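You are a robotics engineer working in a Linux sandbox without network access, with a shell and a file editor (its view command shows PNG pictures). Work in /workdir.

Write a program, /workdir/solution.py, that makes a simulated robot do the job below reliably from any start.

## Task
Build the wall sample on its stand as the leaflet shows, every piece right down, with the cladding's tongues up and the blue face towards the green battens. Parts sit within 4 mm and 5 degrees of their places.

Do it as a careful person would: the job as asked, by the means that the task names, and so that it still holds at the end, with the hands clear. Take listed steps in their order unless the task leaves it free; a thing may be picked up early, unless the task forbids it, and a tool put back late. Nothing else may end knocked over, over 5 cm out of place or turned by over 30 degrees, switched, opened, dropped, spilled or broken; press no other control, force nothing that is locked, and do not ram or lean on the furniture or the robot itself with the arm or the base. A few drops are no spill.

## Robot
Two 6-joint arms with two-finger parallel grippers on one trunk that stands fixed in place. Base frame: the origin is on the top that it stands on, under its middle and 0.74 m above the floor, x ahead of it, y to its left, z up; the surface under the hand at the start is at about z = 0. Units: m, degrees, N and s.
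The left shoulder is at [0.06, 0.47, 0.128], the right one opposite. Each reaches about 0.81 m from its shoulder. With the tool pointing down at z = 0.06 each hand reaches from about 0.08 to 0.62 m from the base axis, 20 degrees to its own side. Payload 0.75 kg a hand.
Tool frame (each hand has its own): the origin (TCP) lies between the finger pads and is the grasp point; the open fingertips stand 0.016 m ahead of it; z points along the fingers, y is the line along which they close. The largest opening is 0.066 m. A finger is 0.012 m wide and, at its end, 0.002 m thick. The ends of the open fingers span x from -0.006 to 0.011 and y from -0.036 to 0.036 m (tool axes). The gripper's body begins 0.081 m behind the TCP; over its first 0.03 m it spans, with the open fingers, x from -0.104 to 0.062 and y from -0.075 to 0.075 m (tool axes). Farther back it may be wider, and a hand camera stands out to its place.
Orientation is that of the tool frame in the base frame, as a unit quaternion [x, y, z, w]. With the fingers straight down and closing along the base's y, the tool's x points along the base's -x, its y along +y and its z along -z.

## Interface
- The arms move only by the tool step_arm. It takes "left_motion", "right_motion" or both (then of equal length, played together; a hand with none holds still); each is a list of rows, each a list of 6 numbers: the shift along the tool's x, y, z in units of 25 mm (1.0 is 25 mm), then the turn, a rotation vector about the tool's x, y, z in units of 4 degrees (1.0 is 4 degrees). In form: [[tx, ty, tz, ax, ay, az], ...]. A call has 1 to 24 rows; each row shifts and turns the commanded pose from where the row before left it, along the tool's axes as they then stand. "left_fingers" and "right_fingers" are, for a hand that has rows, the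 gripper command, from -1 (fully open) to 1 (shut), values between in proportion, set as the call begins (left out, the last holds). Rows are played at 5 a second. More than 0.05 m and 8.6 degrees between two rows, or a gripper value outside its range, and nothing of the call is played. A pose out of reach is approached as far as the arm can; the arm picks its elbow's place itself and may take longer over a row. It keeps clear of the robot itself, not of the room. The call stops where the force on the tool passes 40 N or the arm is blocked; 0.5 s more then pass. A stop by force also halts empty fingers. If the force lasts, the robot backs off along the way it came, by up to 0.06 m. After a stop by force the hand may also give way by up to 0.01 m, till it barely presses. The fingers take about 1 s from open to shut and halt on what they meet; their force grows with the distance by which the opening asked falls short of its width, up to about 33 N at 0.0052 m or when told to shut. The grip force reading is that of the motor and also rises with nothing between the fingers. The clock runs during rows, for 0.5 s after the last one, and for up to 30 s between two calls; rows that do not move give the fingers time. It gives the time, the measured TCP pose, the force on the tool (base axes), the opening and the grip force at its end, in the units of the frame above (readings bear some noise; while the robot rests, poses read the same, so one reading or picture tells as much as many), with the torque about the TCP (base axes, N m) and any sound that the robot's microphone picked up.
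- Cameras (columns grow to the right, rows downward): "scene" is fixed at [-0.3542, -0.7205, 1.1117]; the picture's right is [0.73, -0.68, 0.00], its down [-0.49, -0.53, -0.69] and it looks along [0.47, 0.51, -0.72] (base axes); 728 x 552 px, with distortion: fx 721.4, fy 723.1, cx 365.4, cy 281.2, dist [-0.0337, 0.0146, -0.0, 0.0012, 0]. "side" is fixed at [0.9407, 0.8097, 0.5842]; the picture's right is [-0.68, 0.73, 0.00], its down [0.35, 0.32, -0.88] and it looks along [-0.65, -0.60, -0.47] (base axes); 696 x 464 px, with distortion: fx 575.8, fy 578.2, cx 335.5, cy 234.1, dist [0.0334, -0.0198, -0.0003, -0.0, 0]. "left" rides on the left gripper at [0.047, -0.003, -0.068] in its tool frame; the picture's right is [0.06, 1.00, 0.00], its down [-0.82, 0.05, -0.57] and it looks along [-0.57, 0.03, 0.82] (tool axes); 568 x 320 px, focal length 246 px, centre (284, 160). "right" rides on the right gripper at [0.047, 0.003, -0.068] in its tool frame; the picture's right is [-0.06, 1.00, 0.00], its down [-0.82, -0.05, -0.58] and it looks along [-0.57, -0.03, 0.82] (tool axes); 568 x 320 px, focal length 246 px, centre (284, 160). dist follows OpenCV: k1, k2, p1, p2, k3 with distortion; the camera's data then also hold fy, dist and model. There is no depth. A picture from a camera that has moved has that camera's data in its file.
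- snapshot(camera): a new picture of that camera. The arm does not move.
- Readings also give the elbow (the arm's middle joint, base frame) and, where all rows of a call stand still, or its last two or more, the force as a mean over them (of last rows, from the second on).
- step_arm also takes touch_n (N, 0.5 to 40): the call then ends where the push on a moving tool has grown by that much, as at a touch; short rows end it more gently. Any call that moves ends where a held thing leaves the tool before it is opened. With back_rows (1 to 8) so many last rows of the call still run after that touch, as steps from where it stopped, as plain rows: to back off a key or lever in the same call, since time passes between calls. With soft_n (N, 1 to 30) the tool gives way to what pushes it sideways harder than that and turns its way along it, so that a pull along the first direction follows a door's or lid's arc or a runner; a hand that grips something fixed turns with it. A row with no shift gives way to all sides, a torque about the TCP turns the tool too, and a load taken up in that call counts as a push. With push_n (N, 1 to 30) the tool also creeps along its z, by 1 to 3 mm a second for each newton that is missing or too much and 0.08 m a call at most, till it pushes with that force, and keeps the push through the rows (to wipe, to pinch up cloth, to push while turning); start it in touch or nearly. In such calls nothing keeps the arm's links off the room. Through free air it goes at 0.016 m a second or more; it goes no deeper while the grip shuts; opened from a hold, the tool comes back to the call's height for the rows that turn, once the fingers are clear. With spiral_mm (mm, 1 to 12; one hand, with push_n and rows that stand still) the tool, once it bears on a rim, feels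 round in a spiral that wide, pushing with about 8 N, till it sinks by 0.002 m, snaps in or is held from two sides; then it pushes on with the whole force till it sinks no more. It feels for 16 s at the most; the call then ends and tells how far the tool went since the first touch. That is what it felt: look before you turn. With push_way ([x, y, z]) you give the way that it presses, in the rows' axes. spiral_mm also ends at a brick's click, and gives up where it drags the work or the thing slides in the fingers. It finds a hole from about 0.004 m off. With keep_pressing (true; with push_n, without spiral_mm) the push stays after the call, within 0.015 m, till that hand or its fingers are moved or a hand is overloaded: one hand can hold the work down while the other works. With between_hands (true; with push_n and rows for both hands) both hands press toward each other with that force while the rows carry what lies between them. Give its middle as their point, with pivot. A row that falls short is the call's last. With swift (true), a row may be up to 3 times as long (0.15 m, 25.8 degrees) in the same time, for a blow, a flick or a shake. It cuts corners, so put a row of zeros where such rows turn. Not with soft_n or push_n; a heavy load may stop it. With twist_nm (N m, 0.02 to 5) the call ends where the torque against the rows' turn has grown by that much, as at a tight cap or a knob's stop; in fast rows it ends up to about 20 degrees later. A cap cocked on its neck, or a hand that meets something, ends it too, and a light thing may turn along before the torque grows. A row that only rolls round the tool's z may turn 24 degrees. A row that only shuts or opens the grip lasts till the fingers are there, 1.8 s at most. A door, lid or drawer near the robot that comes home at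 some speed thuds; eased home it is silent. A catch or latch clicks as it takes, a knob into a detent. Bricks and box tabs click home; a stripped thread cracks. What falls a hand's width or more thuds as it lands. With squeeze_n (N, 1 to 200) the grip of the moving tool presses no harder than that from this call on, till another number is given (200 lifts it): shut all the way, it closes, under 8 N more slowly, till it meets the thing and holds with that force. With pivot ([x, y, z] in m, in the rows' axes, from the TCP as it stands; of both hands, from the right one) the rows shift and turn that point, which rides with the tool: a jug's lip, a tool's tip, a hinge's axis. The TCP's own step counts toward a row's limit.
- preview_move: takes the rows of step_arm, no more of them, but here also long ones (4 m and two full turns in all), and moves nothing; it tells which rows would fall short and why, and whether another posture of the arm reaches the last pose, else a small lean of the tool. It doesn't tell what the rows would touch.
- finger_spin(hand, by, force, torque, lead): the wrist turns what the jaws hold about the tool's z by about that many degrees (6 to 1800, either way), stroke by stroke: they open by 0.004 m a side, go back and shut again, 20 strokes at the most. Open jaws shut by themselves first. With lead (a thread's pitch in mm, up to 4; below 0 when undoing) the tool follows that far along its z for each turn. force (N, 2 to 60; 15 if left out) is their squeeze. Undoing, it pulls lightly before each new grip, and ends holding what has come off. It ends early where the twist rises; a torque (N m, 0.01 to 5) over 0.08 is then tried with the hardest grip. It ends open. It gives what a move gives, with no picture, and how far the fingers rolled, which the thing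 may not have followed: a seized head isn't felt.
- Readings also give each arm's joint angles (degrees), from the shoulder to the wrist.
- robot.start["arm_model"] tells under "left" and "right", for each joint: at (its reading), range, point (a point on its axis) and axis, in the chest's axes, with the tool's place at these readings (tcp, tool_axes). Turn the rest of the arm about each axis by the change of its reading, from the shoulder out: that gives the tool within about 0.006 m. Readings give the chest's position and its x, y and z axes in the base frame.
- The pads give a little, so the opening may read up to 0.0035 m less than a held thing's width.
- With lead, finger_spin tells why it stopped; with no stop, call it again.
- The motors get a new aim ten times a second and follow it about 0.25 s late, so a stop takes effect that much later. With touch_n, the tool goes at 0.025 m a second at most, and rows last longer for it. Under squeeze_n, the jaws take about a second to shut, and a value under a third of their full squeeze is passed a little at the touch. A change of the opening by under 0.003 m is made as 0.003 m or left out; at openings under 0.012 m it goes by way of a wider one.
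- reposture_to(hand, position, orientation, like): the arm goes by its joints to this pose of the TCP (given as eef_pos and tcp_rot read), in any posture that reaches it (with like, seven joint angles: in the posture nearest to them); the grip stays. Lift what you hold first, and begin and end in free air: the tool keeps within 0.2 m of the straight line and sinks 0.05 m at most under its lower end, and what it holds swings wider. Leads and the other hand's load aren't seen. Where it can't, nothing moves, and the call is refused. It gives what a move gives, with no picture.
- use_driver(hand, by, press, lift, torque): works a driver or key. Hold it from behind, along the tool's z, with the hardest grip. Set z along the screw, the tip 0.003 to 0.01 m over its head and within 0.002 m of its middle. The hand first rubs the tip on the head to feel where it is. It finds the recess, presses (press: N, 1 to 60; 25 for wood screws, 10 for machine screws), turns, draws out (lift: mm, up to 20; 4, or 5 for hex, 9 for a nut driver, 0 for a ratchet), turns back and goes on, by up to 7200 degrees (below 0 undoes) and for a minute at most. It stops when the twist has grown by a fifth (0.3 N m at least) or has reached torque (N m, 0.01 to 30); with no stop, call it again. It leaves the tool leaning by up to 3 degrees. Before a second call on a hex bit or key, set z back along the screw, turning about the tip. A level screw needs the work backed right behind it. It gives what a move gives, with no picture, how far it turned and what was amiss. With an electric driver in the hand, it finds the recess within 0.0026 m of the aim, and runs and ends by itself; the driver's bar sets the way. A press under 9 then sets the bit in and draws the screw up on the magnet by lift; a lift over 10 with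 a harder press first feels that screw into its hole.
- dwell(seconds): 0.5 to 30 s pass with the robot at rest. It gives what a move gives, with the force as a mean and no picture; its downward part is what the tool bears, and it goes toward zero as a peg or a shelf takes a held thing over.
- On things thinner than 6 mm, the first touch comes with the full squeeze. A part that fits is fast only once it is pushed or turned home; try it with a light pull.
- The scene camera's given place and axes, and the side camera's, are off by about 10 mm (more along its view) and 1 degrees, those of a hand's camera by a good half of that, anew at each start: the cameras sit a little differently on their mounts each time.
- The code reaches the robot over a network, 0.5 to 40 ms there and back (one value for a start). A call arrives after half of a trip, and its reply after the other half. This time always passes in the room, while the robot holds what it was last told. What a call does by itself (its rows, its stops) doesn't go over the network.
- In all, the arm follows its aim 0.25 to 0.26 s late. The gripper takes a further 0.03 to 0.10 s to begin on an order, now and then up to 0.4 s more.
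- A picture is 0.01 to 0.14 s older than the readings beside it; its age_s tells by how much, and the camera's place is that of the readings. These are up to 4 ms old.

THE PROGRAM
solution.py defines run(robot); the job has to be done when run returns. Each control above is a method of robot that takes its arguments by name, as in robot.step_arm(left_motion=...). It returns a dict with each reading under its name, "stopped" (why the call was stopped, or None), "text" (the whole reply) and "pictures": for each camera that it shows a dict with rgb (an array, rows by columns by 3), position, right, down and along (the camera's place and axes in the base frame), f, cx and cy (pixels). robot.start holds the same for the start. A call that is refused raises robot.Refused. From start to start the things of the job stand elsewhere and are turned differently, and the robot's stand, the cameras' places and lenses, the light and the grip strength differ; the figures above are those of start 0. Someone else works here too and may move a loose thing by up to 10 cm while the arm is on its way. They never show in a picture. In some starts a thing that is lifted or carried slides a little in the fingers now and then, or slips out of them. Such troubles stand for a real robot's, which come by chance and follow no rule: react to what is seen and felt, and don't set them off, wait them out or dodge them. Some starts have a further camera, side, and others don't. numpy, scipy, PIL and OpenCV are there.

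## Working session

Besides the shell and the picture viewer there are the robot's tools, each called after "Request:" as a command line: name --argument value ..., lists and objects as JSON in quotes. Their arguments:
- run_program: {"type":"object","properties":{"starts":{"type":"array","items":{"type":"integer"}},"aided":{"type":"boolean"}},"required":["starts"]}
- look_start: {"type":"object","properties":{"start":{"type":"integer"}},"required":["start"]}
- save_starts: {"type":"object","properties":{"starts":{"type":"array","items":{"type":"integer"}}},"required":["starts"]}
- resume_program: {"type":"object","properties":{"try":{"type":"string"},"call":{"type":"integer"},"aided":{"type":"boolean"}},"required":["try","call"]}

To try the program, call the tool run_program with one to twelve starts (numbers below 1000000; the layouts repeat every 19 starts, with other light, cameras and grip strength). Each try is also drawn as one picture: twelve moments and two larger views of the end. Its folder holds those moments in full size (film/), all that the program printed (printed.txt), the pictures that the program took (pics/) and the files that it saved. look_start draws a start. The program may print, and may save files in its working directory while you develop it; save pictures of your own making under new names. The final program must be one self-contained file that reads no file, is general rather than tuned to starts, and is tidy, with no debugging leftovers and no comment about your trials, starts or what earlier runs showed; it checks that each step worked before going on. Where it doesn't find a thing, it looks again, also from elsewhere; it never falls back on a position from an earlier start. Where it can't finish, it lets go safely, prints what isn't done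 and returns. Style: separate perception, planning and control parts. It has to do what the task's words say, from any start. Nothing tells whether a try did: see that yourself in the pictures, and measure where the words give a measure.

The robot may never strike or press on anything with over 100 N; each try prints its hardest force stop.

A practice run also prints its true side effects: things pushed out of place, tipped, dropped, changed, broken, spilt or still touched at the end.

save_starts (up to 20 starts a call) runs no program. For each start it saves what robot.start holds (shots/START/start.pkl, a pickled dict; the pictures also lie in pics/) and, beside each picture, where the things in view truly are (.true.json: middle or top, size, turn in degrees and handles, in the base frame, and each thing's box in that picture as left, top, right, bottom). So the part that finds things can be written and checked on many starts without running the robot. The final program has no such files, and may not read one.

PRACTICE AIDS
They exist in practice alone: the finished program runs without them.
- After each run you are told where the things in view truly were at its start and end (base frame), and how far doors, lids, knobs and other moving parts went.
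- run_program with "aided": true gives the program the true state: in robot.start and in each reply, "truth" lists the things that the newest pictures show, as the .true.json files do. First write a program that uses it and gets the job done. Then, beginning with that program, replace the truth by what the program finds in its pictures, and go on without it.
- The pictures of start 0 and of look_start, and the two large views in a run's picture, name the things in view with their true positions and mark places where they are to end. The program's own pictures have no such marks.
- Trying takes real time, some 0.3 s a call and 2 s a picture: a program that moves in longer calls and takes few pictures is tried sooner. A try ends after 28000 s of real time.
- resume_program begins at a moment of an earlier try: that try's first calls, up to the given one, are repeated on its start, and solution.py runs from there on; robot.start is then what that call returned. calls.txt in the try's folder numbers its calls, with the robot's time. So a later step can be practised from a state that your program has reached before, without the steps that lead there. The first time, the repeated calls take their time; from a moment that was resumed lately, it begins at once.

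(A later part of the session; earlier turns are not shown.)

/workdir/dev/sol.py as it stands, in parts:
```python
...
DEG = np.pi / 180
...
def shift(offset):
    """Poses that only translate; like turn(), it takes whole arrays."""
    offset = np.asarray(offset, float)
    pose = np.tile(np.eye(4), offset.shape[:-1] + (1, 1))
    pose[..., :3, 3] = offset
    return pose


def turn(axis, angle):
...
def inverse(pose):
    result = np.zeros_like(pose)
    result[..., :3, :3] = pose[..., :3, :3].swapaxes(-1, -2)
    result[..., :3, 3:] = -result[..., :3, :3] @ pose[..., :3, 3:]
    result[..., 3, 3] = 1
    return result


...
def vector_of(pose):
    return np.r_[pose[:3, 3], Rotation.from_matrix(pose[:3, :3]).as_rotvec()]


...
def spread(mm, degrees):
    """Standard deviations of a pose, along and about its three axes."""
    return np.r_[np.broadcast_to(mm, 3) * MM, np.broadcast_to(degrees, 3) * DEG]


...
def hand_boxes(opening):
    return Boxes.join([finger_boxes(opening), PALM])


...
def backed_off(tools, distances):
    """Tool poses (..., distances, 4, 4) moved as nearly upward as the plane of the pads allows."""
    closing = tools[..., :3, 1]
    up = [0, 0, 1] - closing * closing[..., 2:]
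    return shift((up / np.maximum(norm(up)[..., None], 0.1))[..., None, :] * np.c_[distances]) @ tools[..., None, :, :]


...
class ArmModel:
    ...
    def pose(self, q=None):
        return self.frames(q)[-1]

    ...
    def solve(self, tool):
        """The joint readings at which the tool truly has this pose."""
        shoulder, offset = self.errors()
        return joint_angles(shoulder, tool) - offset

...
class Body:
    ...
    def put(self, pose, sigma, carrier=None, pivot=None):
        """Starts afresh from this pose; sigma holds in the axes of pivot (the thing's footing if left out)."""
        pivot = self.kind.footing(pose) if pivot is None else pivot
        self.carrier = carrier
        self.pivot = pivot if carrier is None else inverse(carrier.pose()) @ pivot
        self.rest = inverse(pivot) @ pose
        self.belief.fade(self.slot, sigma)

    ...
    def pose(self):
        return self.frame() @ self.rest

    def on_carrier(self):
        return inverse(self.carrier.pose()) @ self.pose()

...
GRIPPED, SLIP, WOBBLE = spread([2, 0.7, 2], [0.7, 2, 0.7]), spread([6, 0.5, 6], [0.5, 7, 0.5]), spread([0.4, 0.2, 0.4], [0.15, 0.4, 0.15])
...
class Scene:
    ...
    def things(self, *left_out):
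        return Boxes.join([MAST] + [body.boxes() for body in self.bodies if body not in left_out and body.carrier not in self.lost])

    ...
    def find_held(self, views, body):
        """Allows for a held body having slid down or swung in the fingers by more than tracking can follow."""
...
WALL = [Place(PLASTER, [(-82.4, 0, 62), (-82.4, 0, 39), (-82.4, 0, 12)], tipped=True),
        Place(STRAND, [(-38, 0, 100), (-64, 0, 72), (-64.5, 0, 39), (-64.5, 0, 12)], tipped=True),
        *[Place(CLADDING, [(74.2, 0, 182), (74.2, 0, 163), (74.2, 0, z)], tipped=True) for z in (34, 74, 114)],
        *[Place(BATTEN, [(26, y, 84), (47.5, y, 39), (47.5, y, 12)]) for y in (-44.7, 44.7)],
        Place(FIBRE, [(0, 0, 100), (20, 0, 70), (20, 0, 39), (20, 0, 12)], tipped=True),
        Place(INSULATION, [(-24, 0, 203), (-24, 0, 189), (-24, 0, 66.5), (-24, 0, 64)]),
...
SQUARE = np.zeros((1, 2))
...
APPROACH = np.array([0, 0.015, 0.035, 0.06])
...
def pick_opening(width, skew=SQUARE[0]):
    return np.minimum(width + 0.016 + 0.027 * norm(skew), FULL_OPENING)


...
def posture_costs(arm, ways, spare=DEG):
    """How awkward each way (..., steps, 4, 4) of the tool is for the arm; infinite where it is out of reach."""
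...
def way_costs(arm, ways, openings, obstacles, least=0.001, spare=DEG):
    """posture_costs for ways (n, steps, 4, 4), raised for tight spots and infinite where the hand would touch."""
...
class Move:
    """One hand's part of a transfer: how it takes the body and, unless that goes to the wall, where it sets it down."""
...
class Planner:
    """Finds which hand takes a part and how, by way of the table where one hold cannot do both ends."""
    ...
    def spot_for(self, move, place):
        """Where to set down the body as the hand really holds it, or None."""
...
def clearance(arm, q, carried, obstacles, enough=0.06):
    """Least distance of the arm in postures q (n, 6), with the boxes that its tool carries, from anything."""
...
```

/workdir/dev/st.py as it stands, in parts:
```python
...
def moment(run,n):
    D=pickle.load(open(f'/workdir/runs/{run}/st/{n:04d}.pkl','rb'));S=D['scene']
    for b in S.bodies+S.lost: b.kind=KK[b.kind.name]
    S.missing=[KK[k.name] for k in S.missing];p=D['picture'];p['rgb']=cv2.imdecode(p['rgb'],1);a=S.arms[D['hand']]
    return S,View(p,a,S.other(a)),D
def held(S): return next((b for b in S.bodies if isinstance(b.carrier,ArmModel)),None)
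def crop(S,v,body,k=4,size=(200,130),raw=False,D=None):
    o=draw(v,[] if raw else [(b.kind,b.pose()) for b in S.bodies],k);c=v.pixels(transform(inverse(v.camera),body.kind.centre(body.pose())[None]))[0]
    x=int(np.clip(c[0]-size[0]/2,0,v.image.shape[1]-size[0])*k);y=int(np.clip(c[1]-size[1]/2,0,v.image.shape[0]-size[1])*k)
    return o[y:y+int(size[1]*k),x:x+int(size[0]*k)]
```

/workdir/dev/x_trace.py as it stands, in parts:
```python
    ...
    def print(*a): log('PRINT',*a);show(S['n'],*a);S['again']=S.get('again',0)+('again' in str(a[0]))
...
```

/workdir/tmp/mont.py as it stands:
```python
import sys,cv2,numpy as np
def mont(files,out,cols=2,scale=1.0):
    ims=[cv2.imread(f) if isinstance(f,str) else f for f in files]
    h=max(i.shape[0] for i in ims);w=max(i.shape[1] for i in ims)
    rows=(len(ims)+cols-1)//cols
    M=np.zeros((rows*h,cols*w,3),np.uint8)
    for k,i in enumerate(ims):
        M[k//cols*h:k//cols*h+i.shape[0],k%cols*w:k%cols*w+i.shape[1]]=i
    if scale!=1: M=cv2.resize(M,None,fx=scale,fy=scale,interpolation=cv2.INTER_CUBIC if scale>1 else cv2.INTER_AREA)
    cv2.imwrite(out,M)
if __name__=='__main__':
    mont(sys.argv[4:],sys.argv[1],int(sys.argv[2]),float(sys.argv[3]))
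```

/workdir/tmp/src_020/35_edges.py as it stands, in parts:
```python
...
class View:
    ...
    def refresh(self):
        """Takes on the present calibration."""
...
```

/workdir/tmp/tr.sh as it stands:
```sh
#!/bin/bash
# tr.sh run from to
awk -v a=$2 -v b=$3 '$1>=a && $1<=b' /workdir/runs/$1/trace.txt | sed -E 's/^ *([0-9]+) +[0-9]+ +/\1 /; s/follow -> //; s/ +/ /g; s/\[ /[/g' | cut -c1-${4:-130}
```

```bash
cd /workdir && cat src/45_scene.py; cat dev/st.py; cat tmp/ed.py
```

```text
# ---- The scene -----------------------------------------------------------------------

LOOSE_PARTS = [INSULATION, PLATE] + [STUD] * 2 + [BATTEN] * 2 + [CLADDING] * 3
FLAT, LEANING, ASKEW = spread([4, 4, 0.3], [0.15, 0.15, 4]), spread([4, 4, 0.8], [2, 2, 4]), spread(4, 4)
NUDGE, CREEP = spread([7, 7, 1], [1, 1, 5]), spread([0.4, 0.4, 0], [0, 0, 0.15])
GRIPPED, SLIP, WOBBLE = spread([2, 0.7, 2], [0.7, 2, 0.7]), spread([6, 0.5, 6], [0.5, 7, 0.5]), spread([0.4, 0.2, 0.4], [0.15, 0.4, 0.15])
GOOD_FIT, SURE_FIT = 0.4, 0.58


class Scene:
    """What is known of the arms and the things, kept up to date from the hand cameras."""

    def __init__(self, start):
        self.belief, self.rng = Belief(), np.random.default_rng(0)
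        self.arms = {hand: ArmModel(start, hand, self.belief) for hand in HANDS}
        self.bodies, self.lost = [], []
        self.missing = [STAND, LEAFLET, RACK, *SHEETS, *LOOSE_PARTS]
        self.table = None

    def other(self, arm):
        return self.arms["left" if arm.hand == "right" else "right"]

    def all_of(self, kind):
        return [body for body in self.bodies if body.kind is kind]

    def on(self, carrier):
        return [body for body in self.bodies if body.carrier is carrier]

    def on_stand(self, body):
        """The body's pose in the stand's axes."""
        return inverse(self.all_of(STAND)[0].pose()) @ body.pose()

    def things(self, *left_out):
        return Boxes.join([MAST] + [body.boxes() for body in self.bodies if body not in left_out and body.carrier not in self.lost])

    def obstacles(self, arm):
        other = self.other(arm)
        return Boxes.join([self.things(*self.on(arm)), other.boxes(), other.foot()])

    def carried(self, arm):
        """The hand and what it holds, in the tool's axes."""
        return Boxes.join([hand_boxes(arm.opening)] + [body.kind.boxes.at(body.on_carrier()) for body in self.on(arm)])

    def lose(self, body):
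        body.put(body.pose(), FLAT)
        self.bodies.remove(body)
        self.lost.append(body)
        self.missing.append(body.kind)

    # Tracking

    def track(self, view, body, extra=None):
        """Fits a body in one view, within what is known of it and an extra spread."""
        slope = relative_jacobian(view, body)
        cov = slope @ self.belief.cov @ slope.T
        if extra is not None:
            axes = adjoint(inverse(body.rest))
            cov = cov + axes * extra ** 2 @ axes.T
        return fit_pose([view], body.kind, body.pose(), cov, self.things(body), self.rng)

    def observe(self, view, bodies, may_move=False):
        """Refines the poses of these bodies; gives the quality of the fit for each one that should be in sight."""
        view.arm.moved_to(view.q)
        view.refresh()
        qualities = {}
        for body in bodies:
            fit = self.track(view, body)
            if fit.count < 15:
                continue
            if may_move:
                doubt = SLIP if isinstance(body.carrier, ArmModel) else NUDGE
                moved = self.track(view, body, doubt)
                if moved.quality > GOOD_FIT and moved.quality > fit.quality + 0.04 + 3 / fit.count:
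                    body.loosen(2 * doubt)
                    fit = moved
            if fit.quality > GOOD_FIT:
                absorb(self.belief, view, body, fit)
            qualities[body] = fit.quality
        return qualities

    def check(self, view, bodies):
        """Follows these bodies, and counts those as missing that are plainly not where they were."""
        for body, quality in self.observe(view, bodies, may_move=True).items():
            count, _, bare = colour_match([view], body.kind, body.pose(), self.things(body))
            if quality < GOOD_FIT and count >= 10 and bare > 0.4:
                self.lose(body)

    def check_table(self, view):
        self.check(view, self.on(None))

    def likeliest(self, views, kind, pose, margin, *left_out):
        """This pose, or a lookalike of it that fits better by the margin."""
        merit = self.fit(views, kind, pose, spread(1, 1), *left_out)[0]
        for _ in range(3 if kind in LOOSE_PARTS else 0):
            rival = max((self.fit(views, kind, other, spread(5, 4), *left_out) for other in kind.lookalikes(pose)), key=lambda fit: fit[0])
            if rival[0] < merit + margin:
                break
            merit, pose = rival
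        return pose

    def reconsider(self, view, body):
        """Tells from close by whether a loose body lies as was thought, and corrects it if not."""
        pose = self.likeliest([view], body.kind, body.pose(), 0.1, body)
        if not np.allclose(pose, body.pose()):
            body.put(pose, LEANING)

    def find_held(self, views, body):
        """Allows for a held body having slid down or swung in the fingers by more than tracking can follow."""
        tool, things = body.carrier.pose(), self.things(body)
        merit, _ = self.fit(views, body.kind, body.pose(), SLIP + WOBBLE, body, pivot=tool)
        if merit > SURE_FIT:
            return
        room, rivals = min(body.boxes().gap(things), 0) - 0.004, []
        for slid in backed_off(tool, [0, -0.014, -0.028]):
            for swing in np.array([0, -13, 13, -26, 26]) * DEG:
                rival, pose = self.fit(views, body.kind, slid @ turn(Y, swing) @ body.on_carrier(), SLIP + WOBBLE, body, pivot=tool)
                if body.kind.boxes.at(pose).gap(things) > room:
                    rivals.append((rival - 0.1 * abs(swing), pose))
        rival, pose = max(rivals, key=lambda fit: fit[0], default=(0, None))
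        if rival > max(merit + 0.07, 0.28):
            body.put(pose, GRIPPED, body.carrier, tool)

    def find_released(self, views, body, pose):
        """Finds a body that was let go at this pose or somewhere above it; gives the merit of the fit."""
        for view in views:
            self.observe(view, [body.carrier], may_move=True)
        heights = np.arange(0, max(body.pose()[2, 3] - pose[2, 3], 0) + 0.004, 0.008)
        fits = [self.fit(views, body.kind, raised(height) @ pose, spread([1, 1.5, 3], 1.2), body) for height in heights]
        merit, found = max([*fits, self.fit(views, body.kind, body.pose(), spread([1, 3, 3], 3), body)], key=lambda fit: fit[0])
        body.put(found, spread(1, 0.7), body.carrier)
        for view in views:
            self.observe(view, [body])
        return merit

    # Finding

    def calibrate(self, views):
        """Finds the stand while the arms are still uncalibrated, and calibrates them on it."""
        for arm in self.arms.values():
            arm.table_shade = table_shade([view for view in views if view.arm is arm])
        volume = Volume(views)
        trials = []
        for _, pose in sorted(volume.candidates(STAND, UPRIGHT, volume.table_top(), self.rng), key=lambda c: -c[0])[:8]:
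            stand = Body(STAND, self.belief, pose, FLAT * [3, 3, 1, 1, 1, 1.5])
            known = self.belief.mean.copy(), self.belief.cov.copy()
            order = sorted(views, key=lambda view: -view.share_seen(STAND, pose, MAST))
            quality = sum(q for view in order[:4] for q in self.observe(view, [stand]).values() if q > GOOD_FIT)
            trials.append((quality, stand.pose()))
            self.belief.mean, self.belief.cov = known
            self.belief.drop(stand.slot)
        quality, pose = max(trials, key=lambda trial: trial[0], default=(0, None))
        if quality > 3 * GOOD_FIT:
            stand = self.add(STAND, pose, FLAT)
            for view in sorted(views, key=lambda view: -view.share_seen(STAND, pose, MAST)):
                self.observe(view, [stand])

    def search(self, views):
        """Looks for the missing things in these views, the large ones first, and refines those found."""
        for view in views:
            view.refresh()
        volume, before = Volume(views), list(self.bodies)
        if self.table is None:
            self.table = volume.table_top()
        for group in ([STAND, LEAFLET, RACK], SHEETS, LOOSE_PARTS):
            for thorough in (False, True):
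                for body in self.bodies:
                    volume.take(body.boxes())
                found = [(*self.fit(self.best_views(views, kind, pose), kind, pose, sigma), handicap, kind)
                         for kind in dict.fromkeys(group) if kind in self.missing
                         for pose, sigma, handicap in self.proposals(kind, volume, thorough)]
                for merit, pose, _, kind in sorted(found, key=lambda match: match[2] - match[0]):
                    needed = 0.15 if not kind.grips else 0.3 if thorough else 0.42
                    clear = kind.boxes.at(pose).gap(self.things(*self.all_of(RACK))) > -0.006
                    if kind in self.missing and merit > needed and clear:
                        self.add(kind, *self.settled(kind, pose, views))
        for view in views:
            self.observe(view, [body for body in self.bodies if body not in before])

    def proposals(self, kind, volume, thorough):
        """(pose, spread, handicap) for the likely places of a thing; a thorough search has it propped up as well."""
        peaks = [peak for rest in kind.rests for peak in volume.candidates(kind, rest, self.table, self.rng)]
        if kind is LEAFLET:
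            peaks = [(score, pose) for score, pose in peaks if pose[:2, 1] @ pose[:2, 3] > 0]
        peaks.sort(key=lambda peak: -peak[0])
        yaw = np.clip(0.6 / norm(kind.boxes.halves[0]), 2.5, 9)
        for score, pose in peaks[:12 * self.missing.count(kind)]:
            handicap = 0 if kind.grips else peaks[0][0] - score
            if score > peaks[0][0] - 0.35:
                yield pose, spread([5, 5, 2], [2, 2, yaw]) if kind.grips else spread([7, 7, 1], [0.3, 0.3, yaw]), handicap
                if thorough and kind.grips:
                    yield from ((propped, spread(7, [5, 5, 8]), 0.02) for propped in kind.propped(pose))
        stances = (UPRIGHT, HALF_TURN, turn(Y, 0.13), turn(Y, -0.13))
        places = [slot @ stance for slot in RACK_SLOTS for stance in stances] if kind in SHEETS else RACK_POCKETS if kind is BATTEN else []
        for rack in self.all_of(RACK):
            yield from ((rack.pose() @ place, spread([2, 2, 0.5], 1), 0) for place in places)

    def best_views(self, views, kind, pose):
        things = self.things()
        return sorted(views, key=lambda view: -view.share_seen(kind, pose, things))[:6]

    def fit(self, views, kind, pose, sigma, *left_out, pivot=None):
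        """The pose near this one that fits the edges best, with its merit by edges and colours."""
        axes, things = adjoint(inverse(pose) @ (kind.footing(pose) if pivot is None else pivot)), self.things(*left_out)
        fit = fit_pose(views, kind, pose, axes * sigma ** 2 @ axes.T, things, self.rng)
        _, alike, bare = colour_match(views, kind, fit.pose, things)
        return fit.quality * np.sqrt(alike) * min(1.2 - 2.5 * bare, 1) * min(fit.count / 60, 1), fit.pose

    def settled(self, kind, pose, views):
        """The pose and its spread: flat on the table, unless the views show it leaning or lying on something."""
        views, things = self.best_views(views, kind, pose), self.things()
        pose = self.likeliest(views, kind, pose, 0.02)
        merit, flat = self.fit(views, kind, kind.levelled(pose)[0], FLAT)
        choices = [(merit + 0.04 * (kind.boxes.at(flat).gap(things) > -0.004), kind.levelled(flat)[0], FLAT)]
        if kind.grips:
            bottom = kind.boxes.at(pose).bottom()
            for ground, sigma in ((0, LEANING), (RACK_FLOOR, LEANING), (max(bottom, RACK_FLOOR), ASKEW)):
                merit, found = self.fit(views, kind, raised(ground - bottom) @ pose, sigma)
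                if kind.boxes.at(found).bottom() > -0.004:
                    choices.append((merit - 0.03 * (sigma is ASKEW), found, sigma))
        return max(choices, key=lambda choice: choice[0])[1:]

    def add(self, kind, pose, sigma):
        body = next((body for body in self.lost if body.kind is kind), None) or Body(kind, self.belief, pose, sigma)
        body.put(pose, sigma)
        self.lost = [other for other in self.lost if other is not body]
        self.missing.remove(kind)
        self.bodies.append(body)
        return body


"""load saved moments of traced runs"""
import sys;sys.path[:0]=['/workdir/dev','/workdir/tmp']
from off import *
KK={k.name:k for k in (*KIND.values(),RACK)}
def moments(run): return sorted(int(os.path.basename(f)[:4]) for f in glob.glob(f'/workdir/runs/{run}/st/*.pkl'))
def moment(run,n):
    D=pickle.load(open(f'/workdir/runs/{run}/st/{n:04d}.pkl','rb'));S=D['scene']
    for b in S.bodies+S.lost: b.kind=KK[b.kind.name]
    S.missing=[KK[k.name] for k in S.missing];p=D['picture'];p['rgb']=cv2.imdecode(p['rgb'],1);a=S.arms[D['hand']]
    return S,View(p,a,S.other(a)),D
def held(S): return next((b for b in S.bodies if isinstance(b.carrier,ArmModel)),None)
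def crop(S,v,body,k=4,size=(200,130),raw=False,D=None):
    o=draw(v,[] if raw else [(b.kind,b.pose()) for b in S.bodies],k);c=v.pixels(transform(inverse(v.camera),body.kind.centre(body.pose())[None]))[0]
    x=int(np.clip(c[0]-size[0]/2,0,v.image.shape[1]-size[0])*k);y=int(np.clip(c[1]-size[1]/2,0,v.image.shape[0]-size[1])*k)
    return o[y:y+int(size[1]*k),x:x+int(size[0]*k)]
def sub(f,a,b,n=1):
    s=open(f).read();assert s.count(a)>=1,(f,a);open(f,'w').write(s.replace(a,b) if n==0 else s.replace(a,b,n))
def between(f,a,b,new):
    s=open(f).read();i=s.index(a);j=s.index(b,i) if b else len(s);open(f,'w').write(s[:i]+new+s[j:])
G,T,B,E,F,S,P,R,V,C,K,J=['/workdir/src/'+x+'.py' for x in ('10_geometry','20_things','30_belief','35_edges','40_search','45_scene','50_plan','55_route','57_view','60_control','65_skills','70_job')]
```

```bash
cd /workdir && cat dev/off.py | head -30; cat > tmp/d46.py <<'E'
import sys;sys.path[:0]=['/workdir/dev']
from st import *
S,v,D=moment('020_start46',1115)
b=held(S);arm=b.carrier;P=Planner(S);place=WALL[-1]
g=inverse(b.on_carrier());print(vector_of(g)/spread(1,1),g.round(2))
mv=Move(0,arm,b,np.eye(4),g,0.058,SQUARE[0])
spots,cr=P.spots(b,2500);print(len(spots))
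ways=backed_off(spots@g,APPROACH)
pc=posture_costs(arm,ways);print(np.isfinite(pc).sum())
wc=way_costs(arm,ways,np.full(len(ways),pick_opening(.058)),S.things(b),0.003);print(np.isfinite(wc).sum())
for i in range(3): print(P.spot_for(mv,place))
gaps=clearance(arm,arm.solve(ways[np.isfinite(pc)][:,0]),hand_boxes(0.066),S.things(b));print(np.sort(gaps)[::-1][:300:10], spots[np.isfinite(pc)][:,2,:3].round(1)[:10])
E
python3 tmp/d46.py
```

```text
"""offline helpers"""
import sys,glob,pickle,time,os;sys.path[:0]=['/workdir/dev','/workdir/tmp']
os.environ.setdefault('OMP_NUM_THREADS','1');os.environ.setdefault('OPENBLAS_NUM_THREADS','1')
os.system('cd /workdir; cat src/*.py > dev/sol.py')
from sol import *
import sol
from mont import mont
np.set_printoptions(suppress=True,precision=2,linewidth=220)
KIND={'sample stand':STAND,'plasterboard piece':PLASTER,'strand board piece':STRAND,'fibre board piece':FIBRE,'treated batten':BATTEN,'tenoned stud':STUD,'insulation block':INSULATION,'top plate':PLATE,'cladding board':CLADDING,'leaflet':LEAFLET}
STARTS=[s for s in range(19) if s!=7]
def survey_log(s): return pickle.load(open(glob.glob(f'/workdir/runs/01[012]_start{s}/log.pkl')[0],'rb'))
def truths(D):
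    T={}
    for r in [D['start']]+[l[2] for l in D['log']]:
        for t in r.get('truth',[]): T[(t['name'],tuple(t['centre']))]=t
    return [t for t in T.values() if t['name'] in KIND]
def true_pose(t):
    k=KIND[t['name']];c=np.array(t['centre']);R=turn(Z,t['yaw']*DEG)
    if t['tilt']==0: return shift([c[0],c[1],t['foot_top_z'][0]])@R
    if k is STRAND: return shift(c)@R@turn(Y,t['tilt']*DEG)@shift(-k.middle)
    return None
def make_views(D,arms):
    V=[]
    for name,k,r in D['log']:
        if name=='snapshot':
            h=k['camera'];V.append(View(r['pictures'][h],arms[h],arms[HANDS[h=='left']]))
        else:
            for a in arms.values(): a.read(r)
    return V
def draw(view,items,k=1.0,gamma=.75):
[   0.98    0.19   21.31  114.9  -115.6    22.01] [[-0.01 -1.   -0.    0.  ]
 [-0.93  0.01 -0.37  0.  ]
 [ 0.37  0.   -0.93  0.02]
 [ 0.    0.    0.    1.  ]]
1000
136
110
[[ 1.   -0.06  0.    0.45]
 [ 0.06  1.    0.   -0.4 ]
 [ 0.    0.    1.    0.  ]
 [ 0.    0.    0.    1.  ]]
[[ 0.95 -0.3   0.    0.51]
 [ 0.3   0.95  0.   -0.48]
 [ 0.    0.    1.    0.  ]
 [ 0.    0.    0.    1.  ]]
[[ 0.7  -0.71  0.    0.47]
 [ 0.71  0.7   0.   -0.3 ]
 [ 0.    0.    1.    0.  ]
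 [ 0.    0.    0.    1.  ]]
[ 0.04  0.04  0.04  0.04  0.03  0.    0.    0.    0.    0.    0.    0.   -0.01 -0.03] [[0. 1. 0.]
 [0. 0. 1.]
 [0. 0. 1.]
 [0. 0. 1.]
 [0. 1. 0.]
 [0. 0. 1.]
 [0. 0. 1.]
 [0. 0. 1.]
 [0. 1. 0.]
 [0. 1. 0.]]
```

```bash
cd /workdir && ls runs/020_start46/st | tail -4; cat >> tmp/d46.py <<'E'
b.put(b.pose()@shift(b.kind.middle)@turn(Y,-2.1*DEG)@shift(-b.kind.middle),GRIPPED,arm,arm.pose());arm.troubles.append(arm.q)
for i in range(3): print(P.spot_for(mv,place))
g=inverse(b.on_carrier());ways=backed_off(spots@g,APPROACH)
pc=posture_costs(arm,ways);print(np.isfinite(pc).sum())
gaps=clearance(arm,arm.solve(ways[np.isfinite(pc)][:,0]),hand_boxes(0.066),S.things(b));print(np.c_[gaps*1000, spots[np.isfinite(pc)][:,2,:3].round(1),pc[np.isfinite(pc)]][::4])
E
python3 tmp/d46.py | tail -42
```

```text
1107.pkl
1112.pkl
1114.pkl
1115.pkl
 [0. 0. 1.]
 [0. 1. 0.]
 [0. 1. 0.]]
None
None
None
138
[[ 32.65   0.     1.     0.     2.52]
 [ 44.22   0.     1.     0.     2.3 ]
 [ 40.38   0.     1.     0.     2.4 ]
 [-68.12   0.     1.     0.     2.42]
 [ 44.22   0.     1.     0.     2.65]
 [  2.36   0.     0.     1.     0.25]
 [  2.36   0.     0.     1.     0.24]
 [ 44.22   0.     1.     0.     2.84]
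 [ 44.22   0.     1.     0.     2.35]
 [ 44.22   0.     1.     0.     2.48]
 [ -4.42   0.     0.     1.     0.27]
 [  2.36   0.     0.     1.     0.27]
 [-59.55   0.     1.     0.     2.34]
 [  2.36   0.     0.     1.     0.24]
 [ 34.57   0.     1.     0.     2.3 ]
 [  2.36   0.     0.     1.     0.45]
 [ 27.6    0.     1.     0.     2.4 ]
 [ 15.73   0.     1.     0.     8.88]
 [  2.36   0.     0.     1.     0.24]
 [  2.36   0.     0.     1.     0.24]
 [ 44.22   0.     1.     0.     2.78]
 [  2.36   0.     0.     1.     0.27]
 [  2.36   0.     0.     1.     0.77]
 [ 44.22   0.     1.     0.     2.74]
 [-13.08   0.     1.     0.     2.4 ]
 [  2.36   0.     0.     1.     0.25]
 [ 44.22   0.     1.     0.     2.71]
 [  2.36   0.     0.     1.     0.32]
 [  2.36   0.     0.     1.     0.67]
 [  2.36   0.     0.     1.     0.24]
 [ 44.22   0.     1.     0.     3.29]
 [  2.36   0.     0.     1.     0.78]
 [  2.36   0.     0.     1.     0.98]
 [  2.36   0.     0.     1.     0.87]
 [  2.36   0.     0.     1.     0.28]]
```

```bash
cd /workdir && tmp/tr.sh 020_start49 395 665 170 | grep -v "stand n" | grep -v "^[0-9]* [lr] n" | head -150
```

```text
395 rT n1 e[0.5 1.5 1.1] dq[0 0 -2 0 -2 0] F[0 1 -5]
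396 seat cladding board
398 find_released 
398 see l claddi n95 q 0.65 d [0.1 -0. -0. -0. -0.1 0. ] err[0.2 0.8 1.2] yaw-0.1 tilt 1.1/0
398 see r claddi n219 q 0.54 d [-0. 0. 0. -0. 0. -0.] err[0.1 0.8 1.2] yaw-0.1 tilt 1.1/0
398 find_released -> merit 0.44 off [0.7 -0.2 1.2 0.3 -1.1 -0. ] err[0.1 0.8 1.2] yaw-0.1 tilt 1.1/0
398 seat -> True
398 next_move -> batten left w38 lean21 cost20 at[215.7 399. 110. ] grasp[-6. 0. 110.] spot[408.2 -26.5 0. ]
398 take 
401 fingers -> 54.0 reads 54.1 force 0.1
403 see l batten n33 q 0.66/0.66 d [-0.4 -0.5 -0.2 -0.1 0.2 0.2] err[-1.1 -0.4 -0.4] yaw-0.0 tilt 0.1/0
405 see l batten n45 q 0.65/0.66 d [-0.2 -0.1 -0.1 0. -0. -0.1] err[-0.9 -0.4 -0.5] yaw-0.1 tilt 0.0/0
406 lT n1 e[-0.6 0.3 0.5] dq[0 0 -1 1 3 -3] F[1 -1 4]
407 lT n1 e[-0.3 0.1 0.3] dq[0 0 0 0 2 -3] F[0 0 4]
408 lT n1 e[-0.5 -0.1 0.1] dq[-1 1 0 0 2 -4] F[0 1 4]
409 lT n1 e[0.2 -0.4 -0.9] dq[-1 2 1 -1 -2 -5] F[4 0 3]
410 lT n1 e[0.4 -0.4 -0.5] dq[-2 1 0 0 -2 -2] F[2 -2 4]
411 lT n1 e[0.7 -0.4 0.4] dq[-1 2 -2 0 1 -4] F[1 -1 5]
412 lT n1 e[-0.3 -0. 0.5] dq[-1 1 -1 1 3 -4] F[2 -1 4]
413 see l batten n53 q 0.75/0.80 d [-0.2 -0. 0.5 -0. 0. 0. ] err[-0.8 -0.6 -0.3] yaw-0.1 tilt 0.1/0
414 fingers -> 0.0 reads 37.1 force 32.8
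414 grip -> slid [0.1 0. -0.6 0. 0.1 -0. ]
414 back_off 
415 lT n1 e[-0.3 0.6 0.6] dq[2 1 -1 0 4 2] F[-1 -1 -6]
417 HELD switch [2.5 -0.2 -1.6 -0.2 -1.4 0. ] err[-1.5 -1.4 -2.1] yaw0.3 tilt 1.1/0
417 see l batten n41 q 0.82/0.83 d [1.3 -0.1 2.2 -0.1 -0.9 0. ] err[-1.6 -1.3 0.1] yaw0.4 tilt 2.0/0
417 set_down 
422 HELD switch [-0.6 0.1 -1.6 -0. 0.4 0. ] err[-0.7 0.2 -0.2] yaw0.5 tilt 0.3/2
422 see l batten n41 q 0.84/0.85 d [-1.1 -0.2 1.5 -0.1 0.8 0. ] err[-0.7 0.2 1.3] yaw0.5 tilt 1.0/2
426 press 
427 lT n1 e[0.2 -0.5 3.5] dq[0 -3 -1 0 0 0] F[7 -13 4]
428 lT n1 e[0.1 0.1 0.1] dq[0 0 0 0 0 0] F[4 -8 -1] q[-57 41 53 8 65 -25]
428 let_go 
429 fingers -> 54.0 reads 54.1 force 0.1
429 back_off 
430 lT n1 e[0.2 0. 1.3] dq[0 2 -6 -1 6 4] F[0 0 -6]
432 see l leafle n40 q 0.58/0.68 d [1.1 -0.1 0.8 0.1 -0.1 -0.1] 
432 see l batten n34 q 0.72/0.73 d [0.3 0.4 0.6 0. 0.1 0. ] err[-1.4 0.4 0.2] yaw0.3 tilt 0.1/0
432 see l stud n22 q 0.47/0.50 d [-0.1 -0.4 0.6 -0.1 -0. -0. ] err[-1.2 0.1 -0.6] yaw0.4 tilt 0.1/0
432 next_move -> batten right w25 lean14 cost14 at[404. -34.2 153.9] grasp[0. 9. 154.] 
432 take 
435 fingers -> 41.0 reads 41.0 force 0.1
438 see r leafle n27 q 0.69/0.73 d [1.1 -0.8 -1.6 -0.2 -0.1 -0.2] 
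438 see r rack n28 q 0.73/0.74 d [-0.1 0.8 -0.7 0.2 0.1 -0.1] 
438 see r batten n41 q 0.62/0.65 d [0.5 1.5 -0.8 0.8 -0.1 0. ] err[-1.5 0.7 0.1] yaw0.4 tilt 0.7/0
438 see r stud n57 q 0.57/0.59 d [-1. -0.1 -0.9 -0.1 0.2 -0.1] err[-1.2 0.1 -0.5] yaw0.4 tilt 0.1/0
441 see r batten n45 q 0.58/0.59 d [-0. 0.8 -0.3 0.1 0. -0. ] err[-1.1 0.5 0. ] yaw0.4 tilt 0.8/0
442 rT n1 e[0.4 0.1 -0.9] dq[0 1 -1 0 0 -2] F[12 15 3]
443 rT n1 e[0.2 -0.5 -1. ] dq[-1 -1 4 1 -3 -1] F[12 16 3]
444 rT n1 e[1.2 -0.7 0.1] dq[-1 0 -1 -1 0 -1] F[2 1 4]
445 see r batten n61 q 0.69/0.69 d [0.4 -0. -0.1 0. 0. 0.1] err[-1.2 0.2 -0. ] yaw0.4 tilt 0.8/0
448 fingers -> 0.0 reads 24.1 force 32.8
448 grip -> slid [0.8 0. 0.4 0. 0.3 -0. ]
448 back_off 
449 rT n1 e[-1.1 -0.4 0.1] dq[1 -1 1 -1 1 0] F[0 -4 -6]
451 see r batten n31 q 0.70/0.70 d [-0.2 -1.5 0.3 -0.9 0.1 -0. ] err[-2. -0.1 0. ] yaw0.3 tilt 0.2/0
451 insert 
455 post_observer 
456 fingers -> 66.0 reads 66.0 force 0.1
460 see r batten n30 q 0.62/0.84 d [1.3 3.3 -0.2 2. -0.3 -0.1] err[-0.2 1.2 0.3] yaw0.7 tilt 2.1/0
460 see l batten n35 q 0.51/0.55 d [-0. -2.6 0.1 -1.1 -0.1 -0.4] err[-0.3 0.1 0.3] yaw0.4 tilt 1.1/0
464 see r batten n32 q 0.72/0.88 d [-1.3 3. 0.2 1.2 0.3 0.1] err[-0.4 0.9 -0.5] yaw0.1 tilt 1.3/1
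464 see l batten n33 q 0.60/0.60 d [0.8 -2.4 1. -1.2 -0.2 0.8] err[0. 0.1 0.4] yaw1.0 tilt 0.1/1
467 see r batten n31 q 0.83/0.88 d [-0.1 0.8 -0.3 0.3 0. 0.1] err[0.1 0.3 1. ] yaw1.2 tilt 0.2/1
467 see l batten n33 q 0.58/0.60 d [0.2 -0.8 0.5 -0.4 -0.1 0.2] err[0.2 -0. 1.4] yaw1.4 tilt 0.2/1
467 advance batten [47.5 -44.7 39. ]->[47.5 -44.7 26. ] roll0
468 rT n1 e[-0.2 -0.3 0. ] dq[0 -1 1 0 0 -2] F[5 9 2]
469 rT n1 e[-0. -0. 6.] dq[0 -6 -4 0 4 -3] F[2 0 14]
470 rT n1 e[0.3 0.3 0.3] dq[0 -2 1 0 -3 -2] F[2 2 5]
471 see l batten n28 q 0.57/0.57 d [0.1 -0.4 -0.2 -0.2 -0.1 -0.1] err[-0.8 0.1 1.1] yaw1.1 tilt 0.3/1
471 advance -> ok at [46.2 -44.4 22.1 -0.1 0.3 0.1] err[-0.8 0.1 1.1] yaw1.1 tilt 0.3/1
471 advance batten [46.2 -44.4 22.1]->[46.2 -44.4 22. ] roll-0
472 rT n1 e[0.2 -0.4 -0.6] dq[-2 -1 3 2 -2 -4] F[-1 -9 -5]
473 see l batten n28 q 0.54/0.54 d [0.1 -0.1 -0.1 -0.1 -0.1 -0.1] err[-0.1 0.2 0.3] yaw1.0 tilt 0.3/1
473 advance -> ok at [46.2 -44.8 21.3 -0.3 0.1 0. ] err[-0.1 0.2 0.3] yaw1.0 tilt 0.3/1
473 release 
473 let_go 
474 fingers -> 32.0 reads 32.1 force 0.0
474 back_off 
475 rT n1 e[-0.8 -1.1 0.6] dq[0 -3 2 1 0 -4] F[0 0 -5]
476 seat batten
478 find_released 
478 see l batten n34 q 0.64 d [0.1 -0. 0.1 -0. -0.1 0.1] err[-0.1 0.7 0.6] yaw0.1 tilt 0.2/0
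478 see r batten n32 q 0.79 d [-0. 0. -0. 0. 0. -0.1] err[-0.1 0.7 0.5] yaw0.0 tilt 0.2/0
478 find_released -> merit 0.60 off [0.3 0. 0.5 0. -0.2 0.1] err[-0.1 0.7 0.5] yaw0.0 tilt 0.2/0
478 seat -> True
478 next_move -> batten left w38 lean30 cost5 at[452.4 353.1 153.9] grasp[-6. 0. 154.] 
478 take 
481 fingers -> 54.0 reads 54.1 force 0.1
484 see l rack n25 q 0.75/0.76 d [-0.9 -0.1 0.9 0. 0.1 0.1] 
484 see l batten n26 q 0.49/0.51 d [-0.9 0.4 0.5 0. -0.1 0. ] err[-1.5 -1.7 -0.3] yaw0.2 tilt 0.1/0
486 see l batten n32 q 0.64/0.64 d [0.3 0. -0.1 -0. 0. -0.1] err[-1.7 -1.8 -0.3] yaw0.1 tilt 0.1/0
490 lT n1 e[0.4 0.2 2.4] dq[0 -3 0 0 -2 0] F[1 0 5]
491 lT n1 e[1.2 -0. 2.1] dq[0 -2 0 0 -4 0] F[2 -1 4]
492 lT n1 e[0.6 -0. 2.4] dq[0 -2 -2 1 0 -3] F[1 1 3]
493 see l batten n42 q 0.76/0.76 d [0. 0.1 -0.3 0. -0. -0. ] err[-1.6 -1.8 -0.4] yaw0.0 tilt 0.1/0
494 fingers -> 0.0 reads 37.1 force 32.7
494 grip -> slid [-1.6 0. 1.4 0. -0.2 -0. ]
494 back_off 
495 lT n1 e[0.5 0.8 -0.3] dq[0 0 0 4 -1 -4] F[1 1 -6]
497 HELD switch [20.5 0. -1.6 -0. -7.7 0. ] err[5.5 4.2 -3.3] yaw0.5 tilt 7.4/0
497 see l batten n35 q 0.81/0.81 d [0. -0. -0.1 -0. -0. 0. ] err[5.5 4.2 -3.4] yaw0.5 tilt 7.4/0
497 set_down 
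501 see l batten n35 q 0.72/0.74 d [-0.6 -0. 0. -0. 0.1 0. ] err[2.8 5.2 -5.1] yaw0.4 tilt 0.5/8
503 press 
504 lT n1 e[2.6 -0.5 -0.4] dq[-1 4 -5 0 0 0] F[2 0 4]
505 lT n1 e[3.1 -0.3 2.6] dq[-1 2 -8 1 1 -2] F[10 0 2]
506 lT n1 e[-0. -0.3 -0.1] dq[0 0 0 0 0 0] F[-6 0 -3] q[3 7 98 -22 61 -120]
506 let_go 
507 fingers -> 54.0 reads 54.1 force 0.0
507 back_off 
508 lT n1 e[1.6 1.2 -0. ] dq[0 1 -1 2 -3 -6] F[0 1 -6]
510 see l rack n23 q 0.78/0.80 d [0.1 0.1 -0.3 0. -0. 0. ] 
510 see l batten n26 q 0.23/0.51 d [-19. -1. -0.8 -0.1 -0.9 -0. ] err[-2.4 -3.2 -0.8] yaw0.3 tilt 1.0/0
510 next_move -> batten left w38 lean31 cost5 at[481.2 444.4 153.4] grasp[-6. 0. 154.] 
510 take 
511 fingers -> 54.0 reads 54.1 force 0.0
514 see l rack n24 q 0.75/0.75 d [-0. 0. 0. 0. 0. -0.] 
514 see l batten n26 q 0.56/0.53 d [0.9 -0. -0.2 -0. 0.5 -0. ] err[-1.5 -1.9 -1. ] yaw0.3 tilt 0.5/0
516 see l batten n32 q 0.59/0.60 d [-0.3 -0.1 -0.2 0. -0. -0. ] err[-1.6 -2.2 -1.2] yaw0.3 tilt 0.5/0
519 lT n1 e[0.8 -0.1 0.8] dq[0 0 -2 -1 0 -2] F[0 -1 4]
520 lT n1 e[0.6 0.2 1.5] dq[2 1 -3 -3 4 1] F[2 0 4]
521 lT n1 e[1.7 0.4 0. ] dq[1 4 -5 0 3 -3] F[1 1 4]
522 see l batten n37 q 0.74/0.73 d [-0.3 0.2 -0.1 0. 0. -0.1] err[-1.8 -2.3 -1.3] yaw0.2 tilt 0.5/0
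524 fingers -> 0.0 reads 37.1 force 32.5
524 grip -> slid [-0.9 0. -0.6 0. -0.1 -0. ]
524 back_off 
525 lT n1 e[-0.6 0. -1.9] dq[0 2 0 0 2 -2] F[-1 0 -7]
527 HELD switch [21.8 0. -1.1 -0. -8. 0.1] err[4.8 6.5 -3.9] yaw0.4 tilt 8.2/0
527 see l batten n34 q 0.87/0.87 d [-0. -0. -0. -0. -0. 0.] err[4.8 6.4 -3.9] yaw0.5 tilt 8.2/0
527 set_down 
530 see l batten n34 q 0.61/0.69 d [0.2 -0. 0.1 -0. -0. -0. ] err[5.9 4.5 -4.4] yaw0.7 tilt 0.4/9
531 press 
532 lT n1 e[0.7 -1.2 1.3] dq[0 1 -3 -2 1 1] F[1 0 4]
533 lT n1 e[1. -1.7 2.4] dq[-1 1 -5 -1 2 1] F[3 0 7]
534 lT n1 e[0. -0.2 0.2] dq[-1 0 0 1 0 -1] F[-2 0 -1] q[-15 11 93 -21 63 -119]
534 let_go 
535 fingers -> 54.0 reads 54.1 force 0.0
535 back_off 
536 lT n1 e[0.3 0.5 1.5] dq[1 0 -3 1 3 2] F[2 0 -4]
538 see l leafle n22 q 0.60/0.72 d [0.1 -0.6 -1.5 -0.2 -0. 0.1] 
538 see l rack n23 q 0.84/0.85 d [-0.3 0.7 -0.6 0.2 0. 0. ] 
538 see l batten n28 q 0.00/0.10 d [-0.2 -0.7 -1.1 -0.1 0.1 0. ] err[-65.6 -34.3 65.9] yaw6.6 tilt 0.1/90
538 next_move -> batten left w38 lean30 cost5 at[482.6 292.2 154. ] grasp[-6. 0. 154.] 
538 take 
539 fingers -> 54.0 reads 54.1 force 0.0
542 see l leafle n31 q 0.57/0.61 d [0.5 0.2 1.1 0. -0.1 0.1] 
542 see l rack n28 q 0.78/0.80 d [-0.8 -0.3 0.6 -0.1 0.1 0. ] 
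542 see l fibre n16 q 0.41/0.41 d [0.7 0.3 0.8 0. -0.1 0. ] err[-1.2 -0.8 0.5] yaw0.2 tilt 0.1/0
542 see l batten n27 q 0.25/0.34 d [0.7 -0. 0.6 -0. -0.1 0. ] err[-65.6 -34.3 65.9] yaw6.6 tilt 0.1/90
```

```bash
cd /workdir && cat src/35_edges.py; cat > tmp/d49.py <<'E'
import sys;sys.path[:0]=['/workdir/dev']
from st import *
ims=[]
for n in (497,417):
    S,v,D=moment('020_start49',n)
    b=held(S);arm=b.carrier
    ims.append(crop(S,v,b,4,(190,150),raw=True));ims.append(crop(S,v,b,4,(190,150)))
    S.find_held([v],b);v.refresh();ims.append(crop(S,v,b,4,(190,150)))
mont(ims,'tmp/a.png',3,0.7)
E
python3 tmp/d49.py
```

```text
# ---- Pictures and edges --------------------------------------------------------------

FINGER_OUTLINE = np.array([(x, y, z) for x0, x1, thick, z in ((-6.5, 8.5, 3, 17), (-23, 23, 19, -32), (-29, 29, 26, -50))
                           for x in (x0, x1) for y in (-0.3, thick)]) * MM
SAMPLE_SPACING = 8


class View:
    """A hand camera's picture, with the postures that both arms had when it was taken."""

    def __init__(self, picture, arm, other):
        self.arm, self.opening = arm, arm.opening
        self.q = joint_angles(arm.shoulder, camera_pose(picture) @ inverse(arm.nominal_mount))
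        self.robot = Boxes.join([other.boxes().grown(0.003), other.foot(), arm.foot(), arm.links(), MAST])
        self.lens = np.array([[picture["f"], 0, picture["cx"] - 0.5],
                              [0, picture.get("fy", picture["f"]), picture["cy"] - 0.5], [0, 0, 1]])
        rgb = picture["rgb"]
        if "dist" in picture:
            rgb = cv2.undistort(rgb, self.lens, np.array(picture["dist"], float))
        self.image = cv2.GaussianBlur(rgb.astype(np.float32) / 255, (0, 0), 0.5)
        self.refresh()

    def refresh(self):
        """Takes on the present calibration."""
        mount = self.arm.camera_mount()
        self.camera = self.arm.pose(self.q) @ mount
        covered = np.zeros(self.image.shape[:2], np.uint8)
        for side in (-1, 1):
            finger = (FINGER_OUTLINE + [0, self.opening / 2, 0]) * [1, side, 1]
            cv2.fillConvexPoly(covered, cv2.convexHull(self.pixels(transform(inverse(mount), finger)).astype(np.int32)), 1)
        self.usable = cv2.dilate(covered, np.ones((9, 9), np.uint8), borderType=cv2.BORDER_CONSTANT, borderValue=1) == 0

    def jacobian(self):
        result = self.arm.jacobian(self.q)
        result[:, self.arm.mount] = adjoint(self.arm.pose(self.q) @ self.arm.camera_mount())
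        return result

    def pixels(self, local):
        return (local / np.maximum(local[:, 2:], 0.005)) @ self.lens[:2].T

    def locate(self, points, occluders):
        """Pixels of points in the base frame, and which of them are in plain sight."""
        pixels = self.pixels(transform(inverse(self.camera), points))
        columns, rows = np.clip(pixels.round(), 0, np.array(self.usable.shape[::-1]) - 1).astype(int).T
        seen = self.usable[rows, columns] & ((points - self.camera[:3, 3]) @ self.camera[:3, 2] > 0.02)
        if seen.any():
            seen[seen] = ~Boxes.join([occluders, self.robot]).hide(self.camera[:3, 3], points[seen])
        return pixels, seen

    def share_seen(self, kind, pose, occluders):
        """How much of a thing is in sight, weighted by its nearness."""
        return self.locate(transform(pose, kind.skin), occluders)[1].mean() / norm(kind.centre(pose) - self.camera[:3, 3])

    def shades_at(self, points, occluders):
        pixels, seen = self.locate(points, occluders)
        columns, rows = pixels[seen].round().astype(int).T
        return shades(self.image[rows, columns]), seen

    def clear_of_robot(self):
        """The pixels that show neither fingers nor the rest of the robot."""
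        covered = np.zeros(self.image.shape[:2], np.uint8)
        for corners in transform(inverse(self.camera), self.robot.corners()):
            if corners[:, 2].min() > 0.01:
                cv2.fillConvexPoly(covered, cv2.convexHull(self.pixels(corners).astype(np.int32)), 1)
        return self.usable & (covered == 0)


@dataclass
class EdgeSamples:
    """Short pieces of a thing's edges as a view should show them."""
    pixels: np.ndarray
    along: np.ndarray   # half of each piece, in pixels
    normal: np.ndarray  # one step across it: a pixel, or more from so near that the model's flaws show
    slope: np.ndarray   # steps across the edge for a small motion of the thing, in its own axes
    weight: np.ndarray  # inverse variance of a piece that is found


def edge_samples(view, kind, pose, occluders):
    eye = transform(inverse(pose), view.camera[None, :3, 3])[0]
    rays = kind.edges - eye
    depth, focal = norm(rays), view.lens[0, 0]
    angle = norm(rays[:, 0] / depth[:, :1] - rays[:, 1] / depth[:, 1:])
    count = np.minimum(np.round(angle * focal / SAMPLE_SPACING), 40).astype(int)
    edge = np.repeat(np.arange(len(count)), count)
    share = (np.arange(len(edge)) - (np.cumsum(count) - count)[edge] + np.array([[0.15], [0.85]])) / count[edge]
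    share = share * depth[edge, 0] / (share * depth[edge, 0] + (1 - share) * depth[edge, 1])
    ends = kind.edges[edge, 0] + share[..., None] * (kind.edges[edge, 1] - kind.edges[edge, 0])

    solid = Boxes.join([occluders, kind.core.at(pose)]).grown(-0.3 * MM)
    pixels, seen = view.locate(transform(pose, ends.reshape(-1, 3)), solid)
    seen = seen.reshape(2, -1).all(0)
    pixels, points, edge = pixels.reshape(2, -1, 2)[:, seen], ends.mean(0)[seen], edge[seen]
    along, pixels = (pixels[1] - pixels[0]) / 2, pixels.mean(0)
    tangent = along / norm(along)[:, None]
    normal = tangent[:, ::-1] * [-1, 1]

    to_camera = inverse(view.camera) @ pose
    local = transform(to_camera, points)
    push = focal / local[:, 2:] * np.c_[normal, -(normal * local[:, :2]).sum(1) / local[:, 2]] @ to_camera[:3, :3]

    step = np.maximum(0.5 * MM * norm(push), 1)[:, None]
    push /= step
    across, lengthwise = (np.abs(axis @ pixels.T - (axis * pixels).sum(1)[:, None]) for axis in (normal / step, tangent))
    crowded = ((across < 2.5) & (lengthwise < 0.75 * SAMPLE_SPACING) & (np.abs(tangent @ tangent.T) > 0.9)
               & (edge[:, None] != edge)).any(1)
    shared = 0.2 ** 2 + (0.3 * MM * norm(push)) ** 2 + 0.6 ** 2 * crowded
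    weight = 1 / (0.3 ** 2 + shared * np.bincount(edge, minlength=1)[edge])
    return EdgeSamples(pixels, along, normal * step, np.c_[push, np.cross(points, push)], weight)


def edge_peaks(image, samples, radius):
    """For each sample, the offsets across it at which the picture has its clearest edges, and their clarity."""
    steps = np.arange(-radius - 1, radius + 2)
    grid = (samples.pixels[:, None, None] + steps[:, None, None] * samples.normal[:, None, None]
            + np.linspace(-1, 1, 5)[:, None] * samples.along[:, None, None]).astype(np.float32)
    profile = cv2.remap(image, grid.reshape(len(grid), -1, 2), None, cv2.INTER_LINEAR, borderMode=cv2.BORDER_REPLICATE)
    profile = np.ascontiguousarray(profile.reshape(len(grid), len(steps), 5, 3).transpose(2, 3, 0, 1)).mean(0)
    step = np.sqrt(np.square(profile[..., 2:] - profile[..., :-2]).sum(0))
    contrast = step / ((profile[..., 2:] + profile[..., :-2]).mean(0) / 2 + 0.15)
    before, after = np.roll(step, 1, 1), np.roll(step, -1, 1)
    peak = (step > before) & (step >= after)
    peak[:, [0, -1]] = False
    fraction = np.clip(0.5 * (after - before) / np.maximum(2 * step - after - before, 1e-6), -0.5, 0.5)
    clarity = peak * contrast ** 2 / (contrast ** 2 + 0.18 ** 2)
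    clearest = np.arange(len(grid))[:, None], np.argsort(-clarity, 1)[:, :3 + radius // 4]
    return (steps[1:-1] + fraction)[clearest].astype(np.float32), clarity[clearest]


def nearest_peaks(offsets, clarity, expected, width):
    """The peak that best fits each expected offset (..., n), and how well it does."""
    merit = np.log(clarity + 1e-9) - np.square(offsets - expected[..., None].astype(np.float32)) / (2 * width ** 2)
    best = merit.argmax(-1)
    return offsets[np.arange(len(offsets)), best], np.exp(np.take_along_axis(merit, best[..., None], -1)[..., 0])


def best_motion(slope, offsets, clarity, weight, rng):
    """The motion that lays most samples on edges, in units of the prior's spread."""
    radius = int(np.abs(offsets).max()) + 6
    reach = np.linalg.svd(slope, compute_uv=False) / np.sqrt(len(slope))
    tries = rng.normal(size=(int(min(40 * np.prod(np.maximum(reach / 1.2, 1)), 12000)), 6))
    tries[0] = 0
    if len(tries) > 40:
        some = np.arange(0, len(slope), 1 + len(slope) // 250)
        field = nearest_peaks(offsets[some], clarity[some], np.arange(-radius, radius + 1)[:, None], 2.2)[1]
        cells = np.clip(np.rint(tries @ slope[some].T).astype(int) + radius, 0, 2 * radius)
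        tries = tries[np.argsort(0.5 * (tries ** 2).sum(1) - field[cells, np.arange(len(some))].sum(1))[:40]]
    motions = tries[:40 if reach[0] > 1.2 else 6]
    for width in (2.5, 1.8, 1.3, 1.0, 1.0):
        found, merit = nearest_peaks(offsets, clarity, motions @ slope.T, width)
        pull = (merit * weight / width ** 2)[..., None] * slope
        motions = np.linalg.solve(slope.T @ pull + np.eye(6), (found[:, None] @ pull).swapaxes(1, 2))[..., 0]
    return motions[np.argmax(merit.sum(1) - (motions ** 2).sum(1))]


@dataclass
class Fit:
    """A pose that lays a thing's edges on those of pictures."""
    pose: np.ndarray
    count: int = 0                  # edge samples in sight
    quality: float = 0.0            # how well they lie on edges, from 0 to 1
    information: np.ndarray = None  # normal equations for a motion in the thing's own axes
    gradient: np.ndarray = None


def fit_pose(views, kind, expected, cov, occluders, rng):
    """Searches around the expected pose, as far as its covariance (in its own axes) allows."""
    values, axes = np.linalg.eigh(cov)
    root = axes * np.sqrt(np.maximum(values, 1e-12))
    pose = expected
    for scale in (1.0, 0.2, 0.0):
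        sampled = [(view, edge_samples(view, kind, pose, occluders)) for view in views]
        sampled = [(view, samples) for view, samples in sampled if len(samples.weight)]
        if sum(len(samples.weight) for _, samples in sampled) < 8:
            return Fit(expected)
        slope = np.concatenate([samples.slope for _, samples in sampled])
        weight = np.concatenate([samples.weight for _, samples in sampled])
        radius = int(min(4 + 2.5 * scale * np.percentile(norm(slope @ root), 90), 44))
        offsets, clarity = map(np.concatenate, zip(*[edge_peaks(view.image, samples, radius) for view, samples in sampled]))
        if scale == 1:
            pose = pose @ pose_of(root @ best_motion(slope @ root, offsets, clarity, weight, rng))
        elif scale:
            prior, motion = np.linalg.solve(root, vector_of(inverse(pose) @ expected)), np.zeros(6)
            for width in (2.0, 1.4, 1.0, 1.0):
                found, merit = nearest_peaks(offsets, clarity, slope @ root @ motion, width)
                pull = (merit * weight)[:, None] * slope @ root
                motion = np.linalg.solve(pull.T @ slope @ root + np.eye(6), pull.T @ found + prior)
            pose = pose @ pose_of(root @ motion)
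    found, merit = nearest_peaks(offsets, clarity, np.zeros(len(weight)), 1.0)
    pull = (merit * weight)[:, None] * slope
    return Fit(pose, len(merit), merit.mean(), pull.T @ slope, pull.T @ found)


def relative_jacobian(view, body):
    """The body's motion against the camera, in the body's axes, for a change of each uncertain number."""
    return adjoint(inverse(body.pose())) @ (body.jacobian() - view.jacobian())


def absorb(belief, view, body, fit):
    """Iterated Kalman update with the pose that the fit gives the body relative to the camera."""
    seen, prior = inverse(view.camera) @ fit.pose, belief.mean.copy()
    for _ in range(3):
        slope = relative_jacobian(view, body)
        camera = view.arm.pose(view.q) @ view.arm.camera_mount()
        miss = vector_of(inverse(camera @ seen) @ body.pose()) + slope @ (prior - belief.mean)
        gain = belief.cov @ slope.T @ np.linalg.inv(np.eye(6) + fit.information @ slope @ belief.cov @ slope.T)
        belief.mean = prior + gain @ (fit.gradient - fit.information @ miss)
    belief.cov -= gain @ fit.information @ slope @ belief.cov
    belief.cov = (belief.cov + belief.cov.T) / 2
    view.refresh()
```

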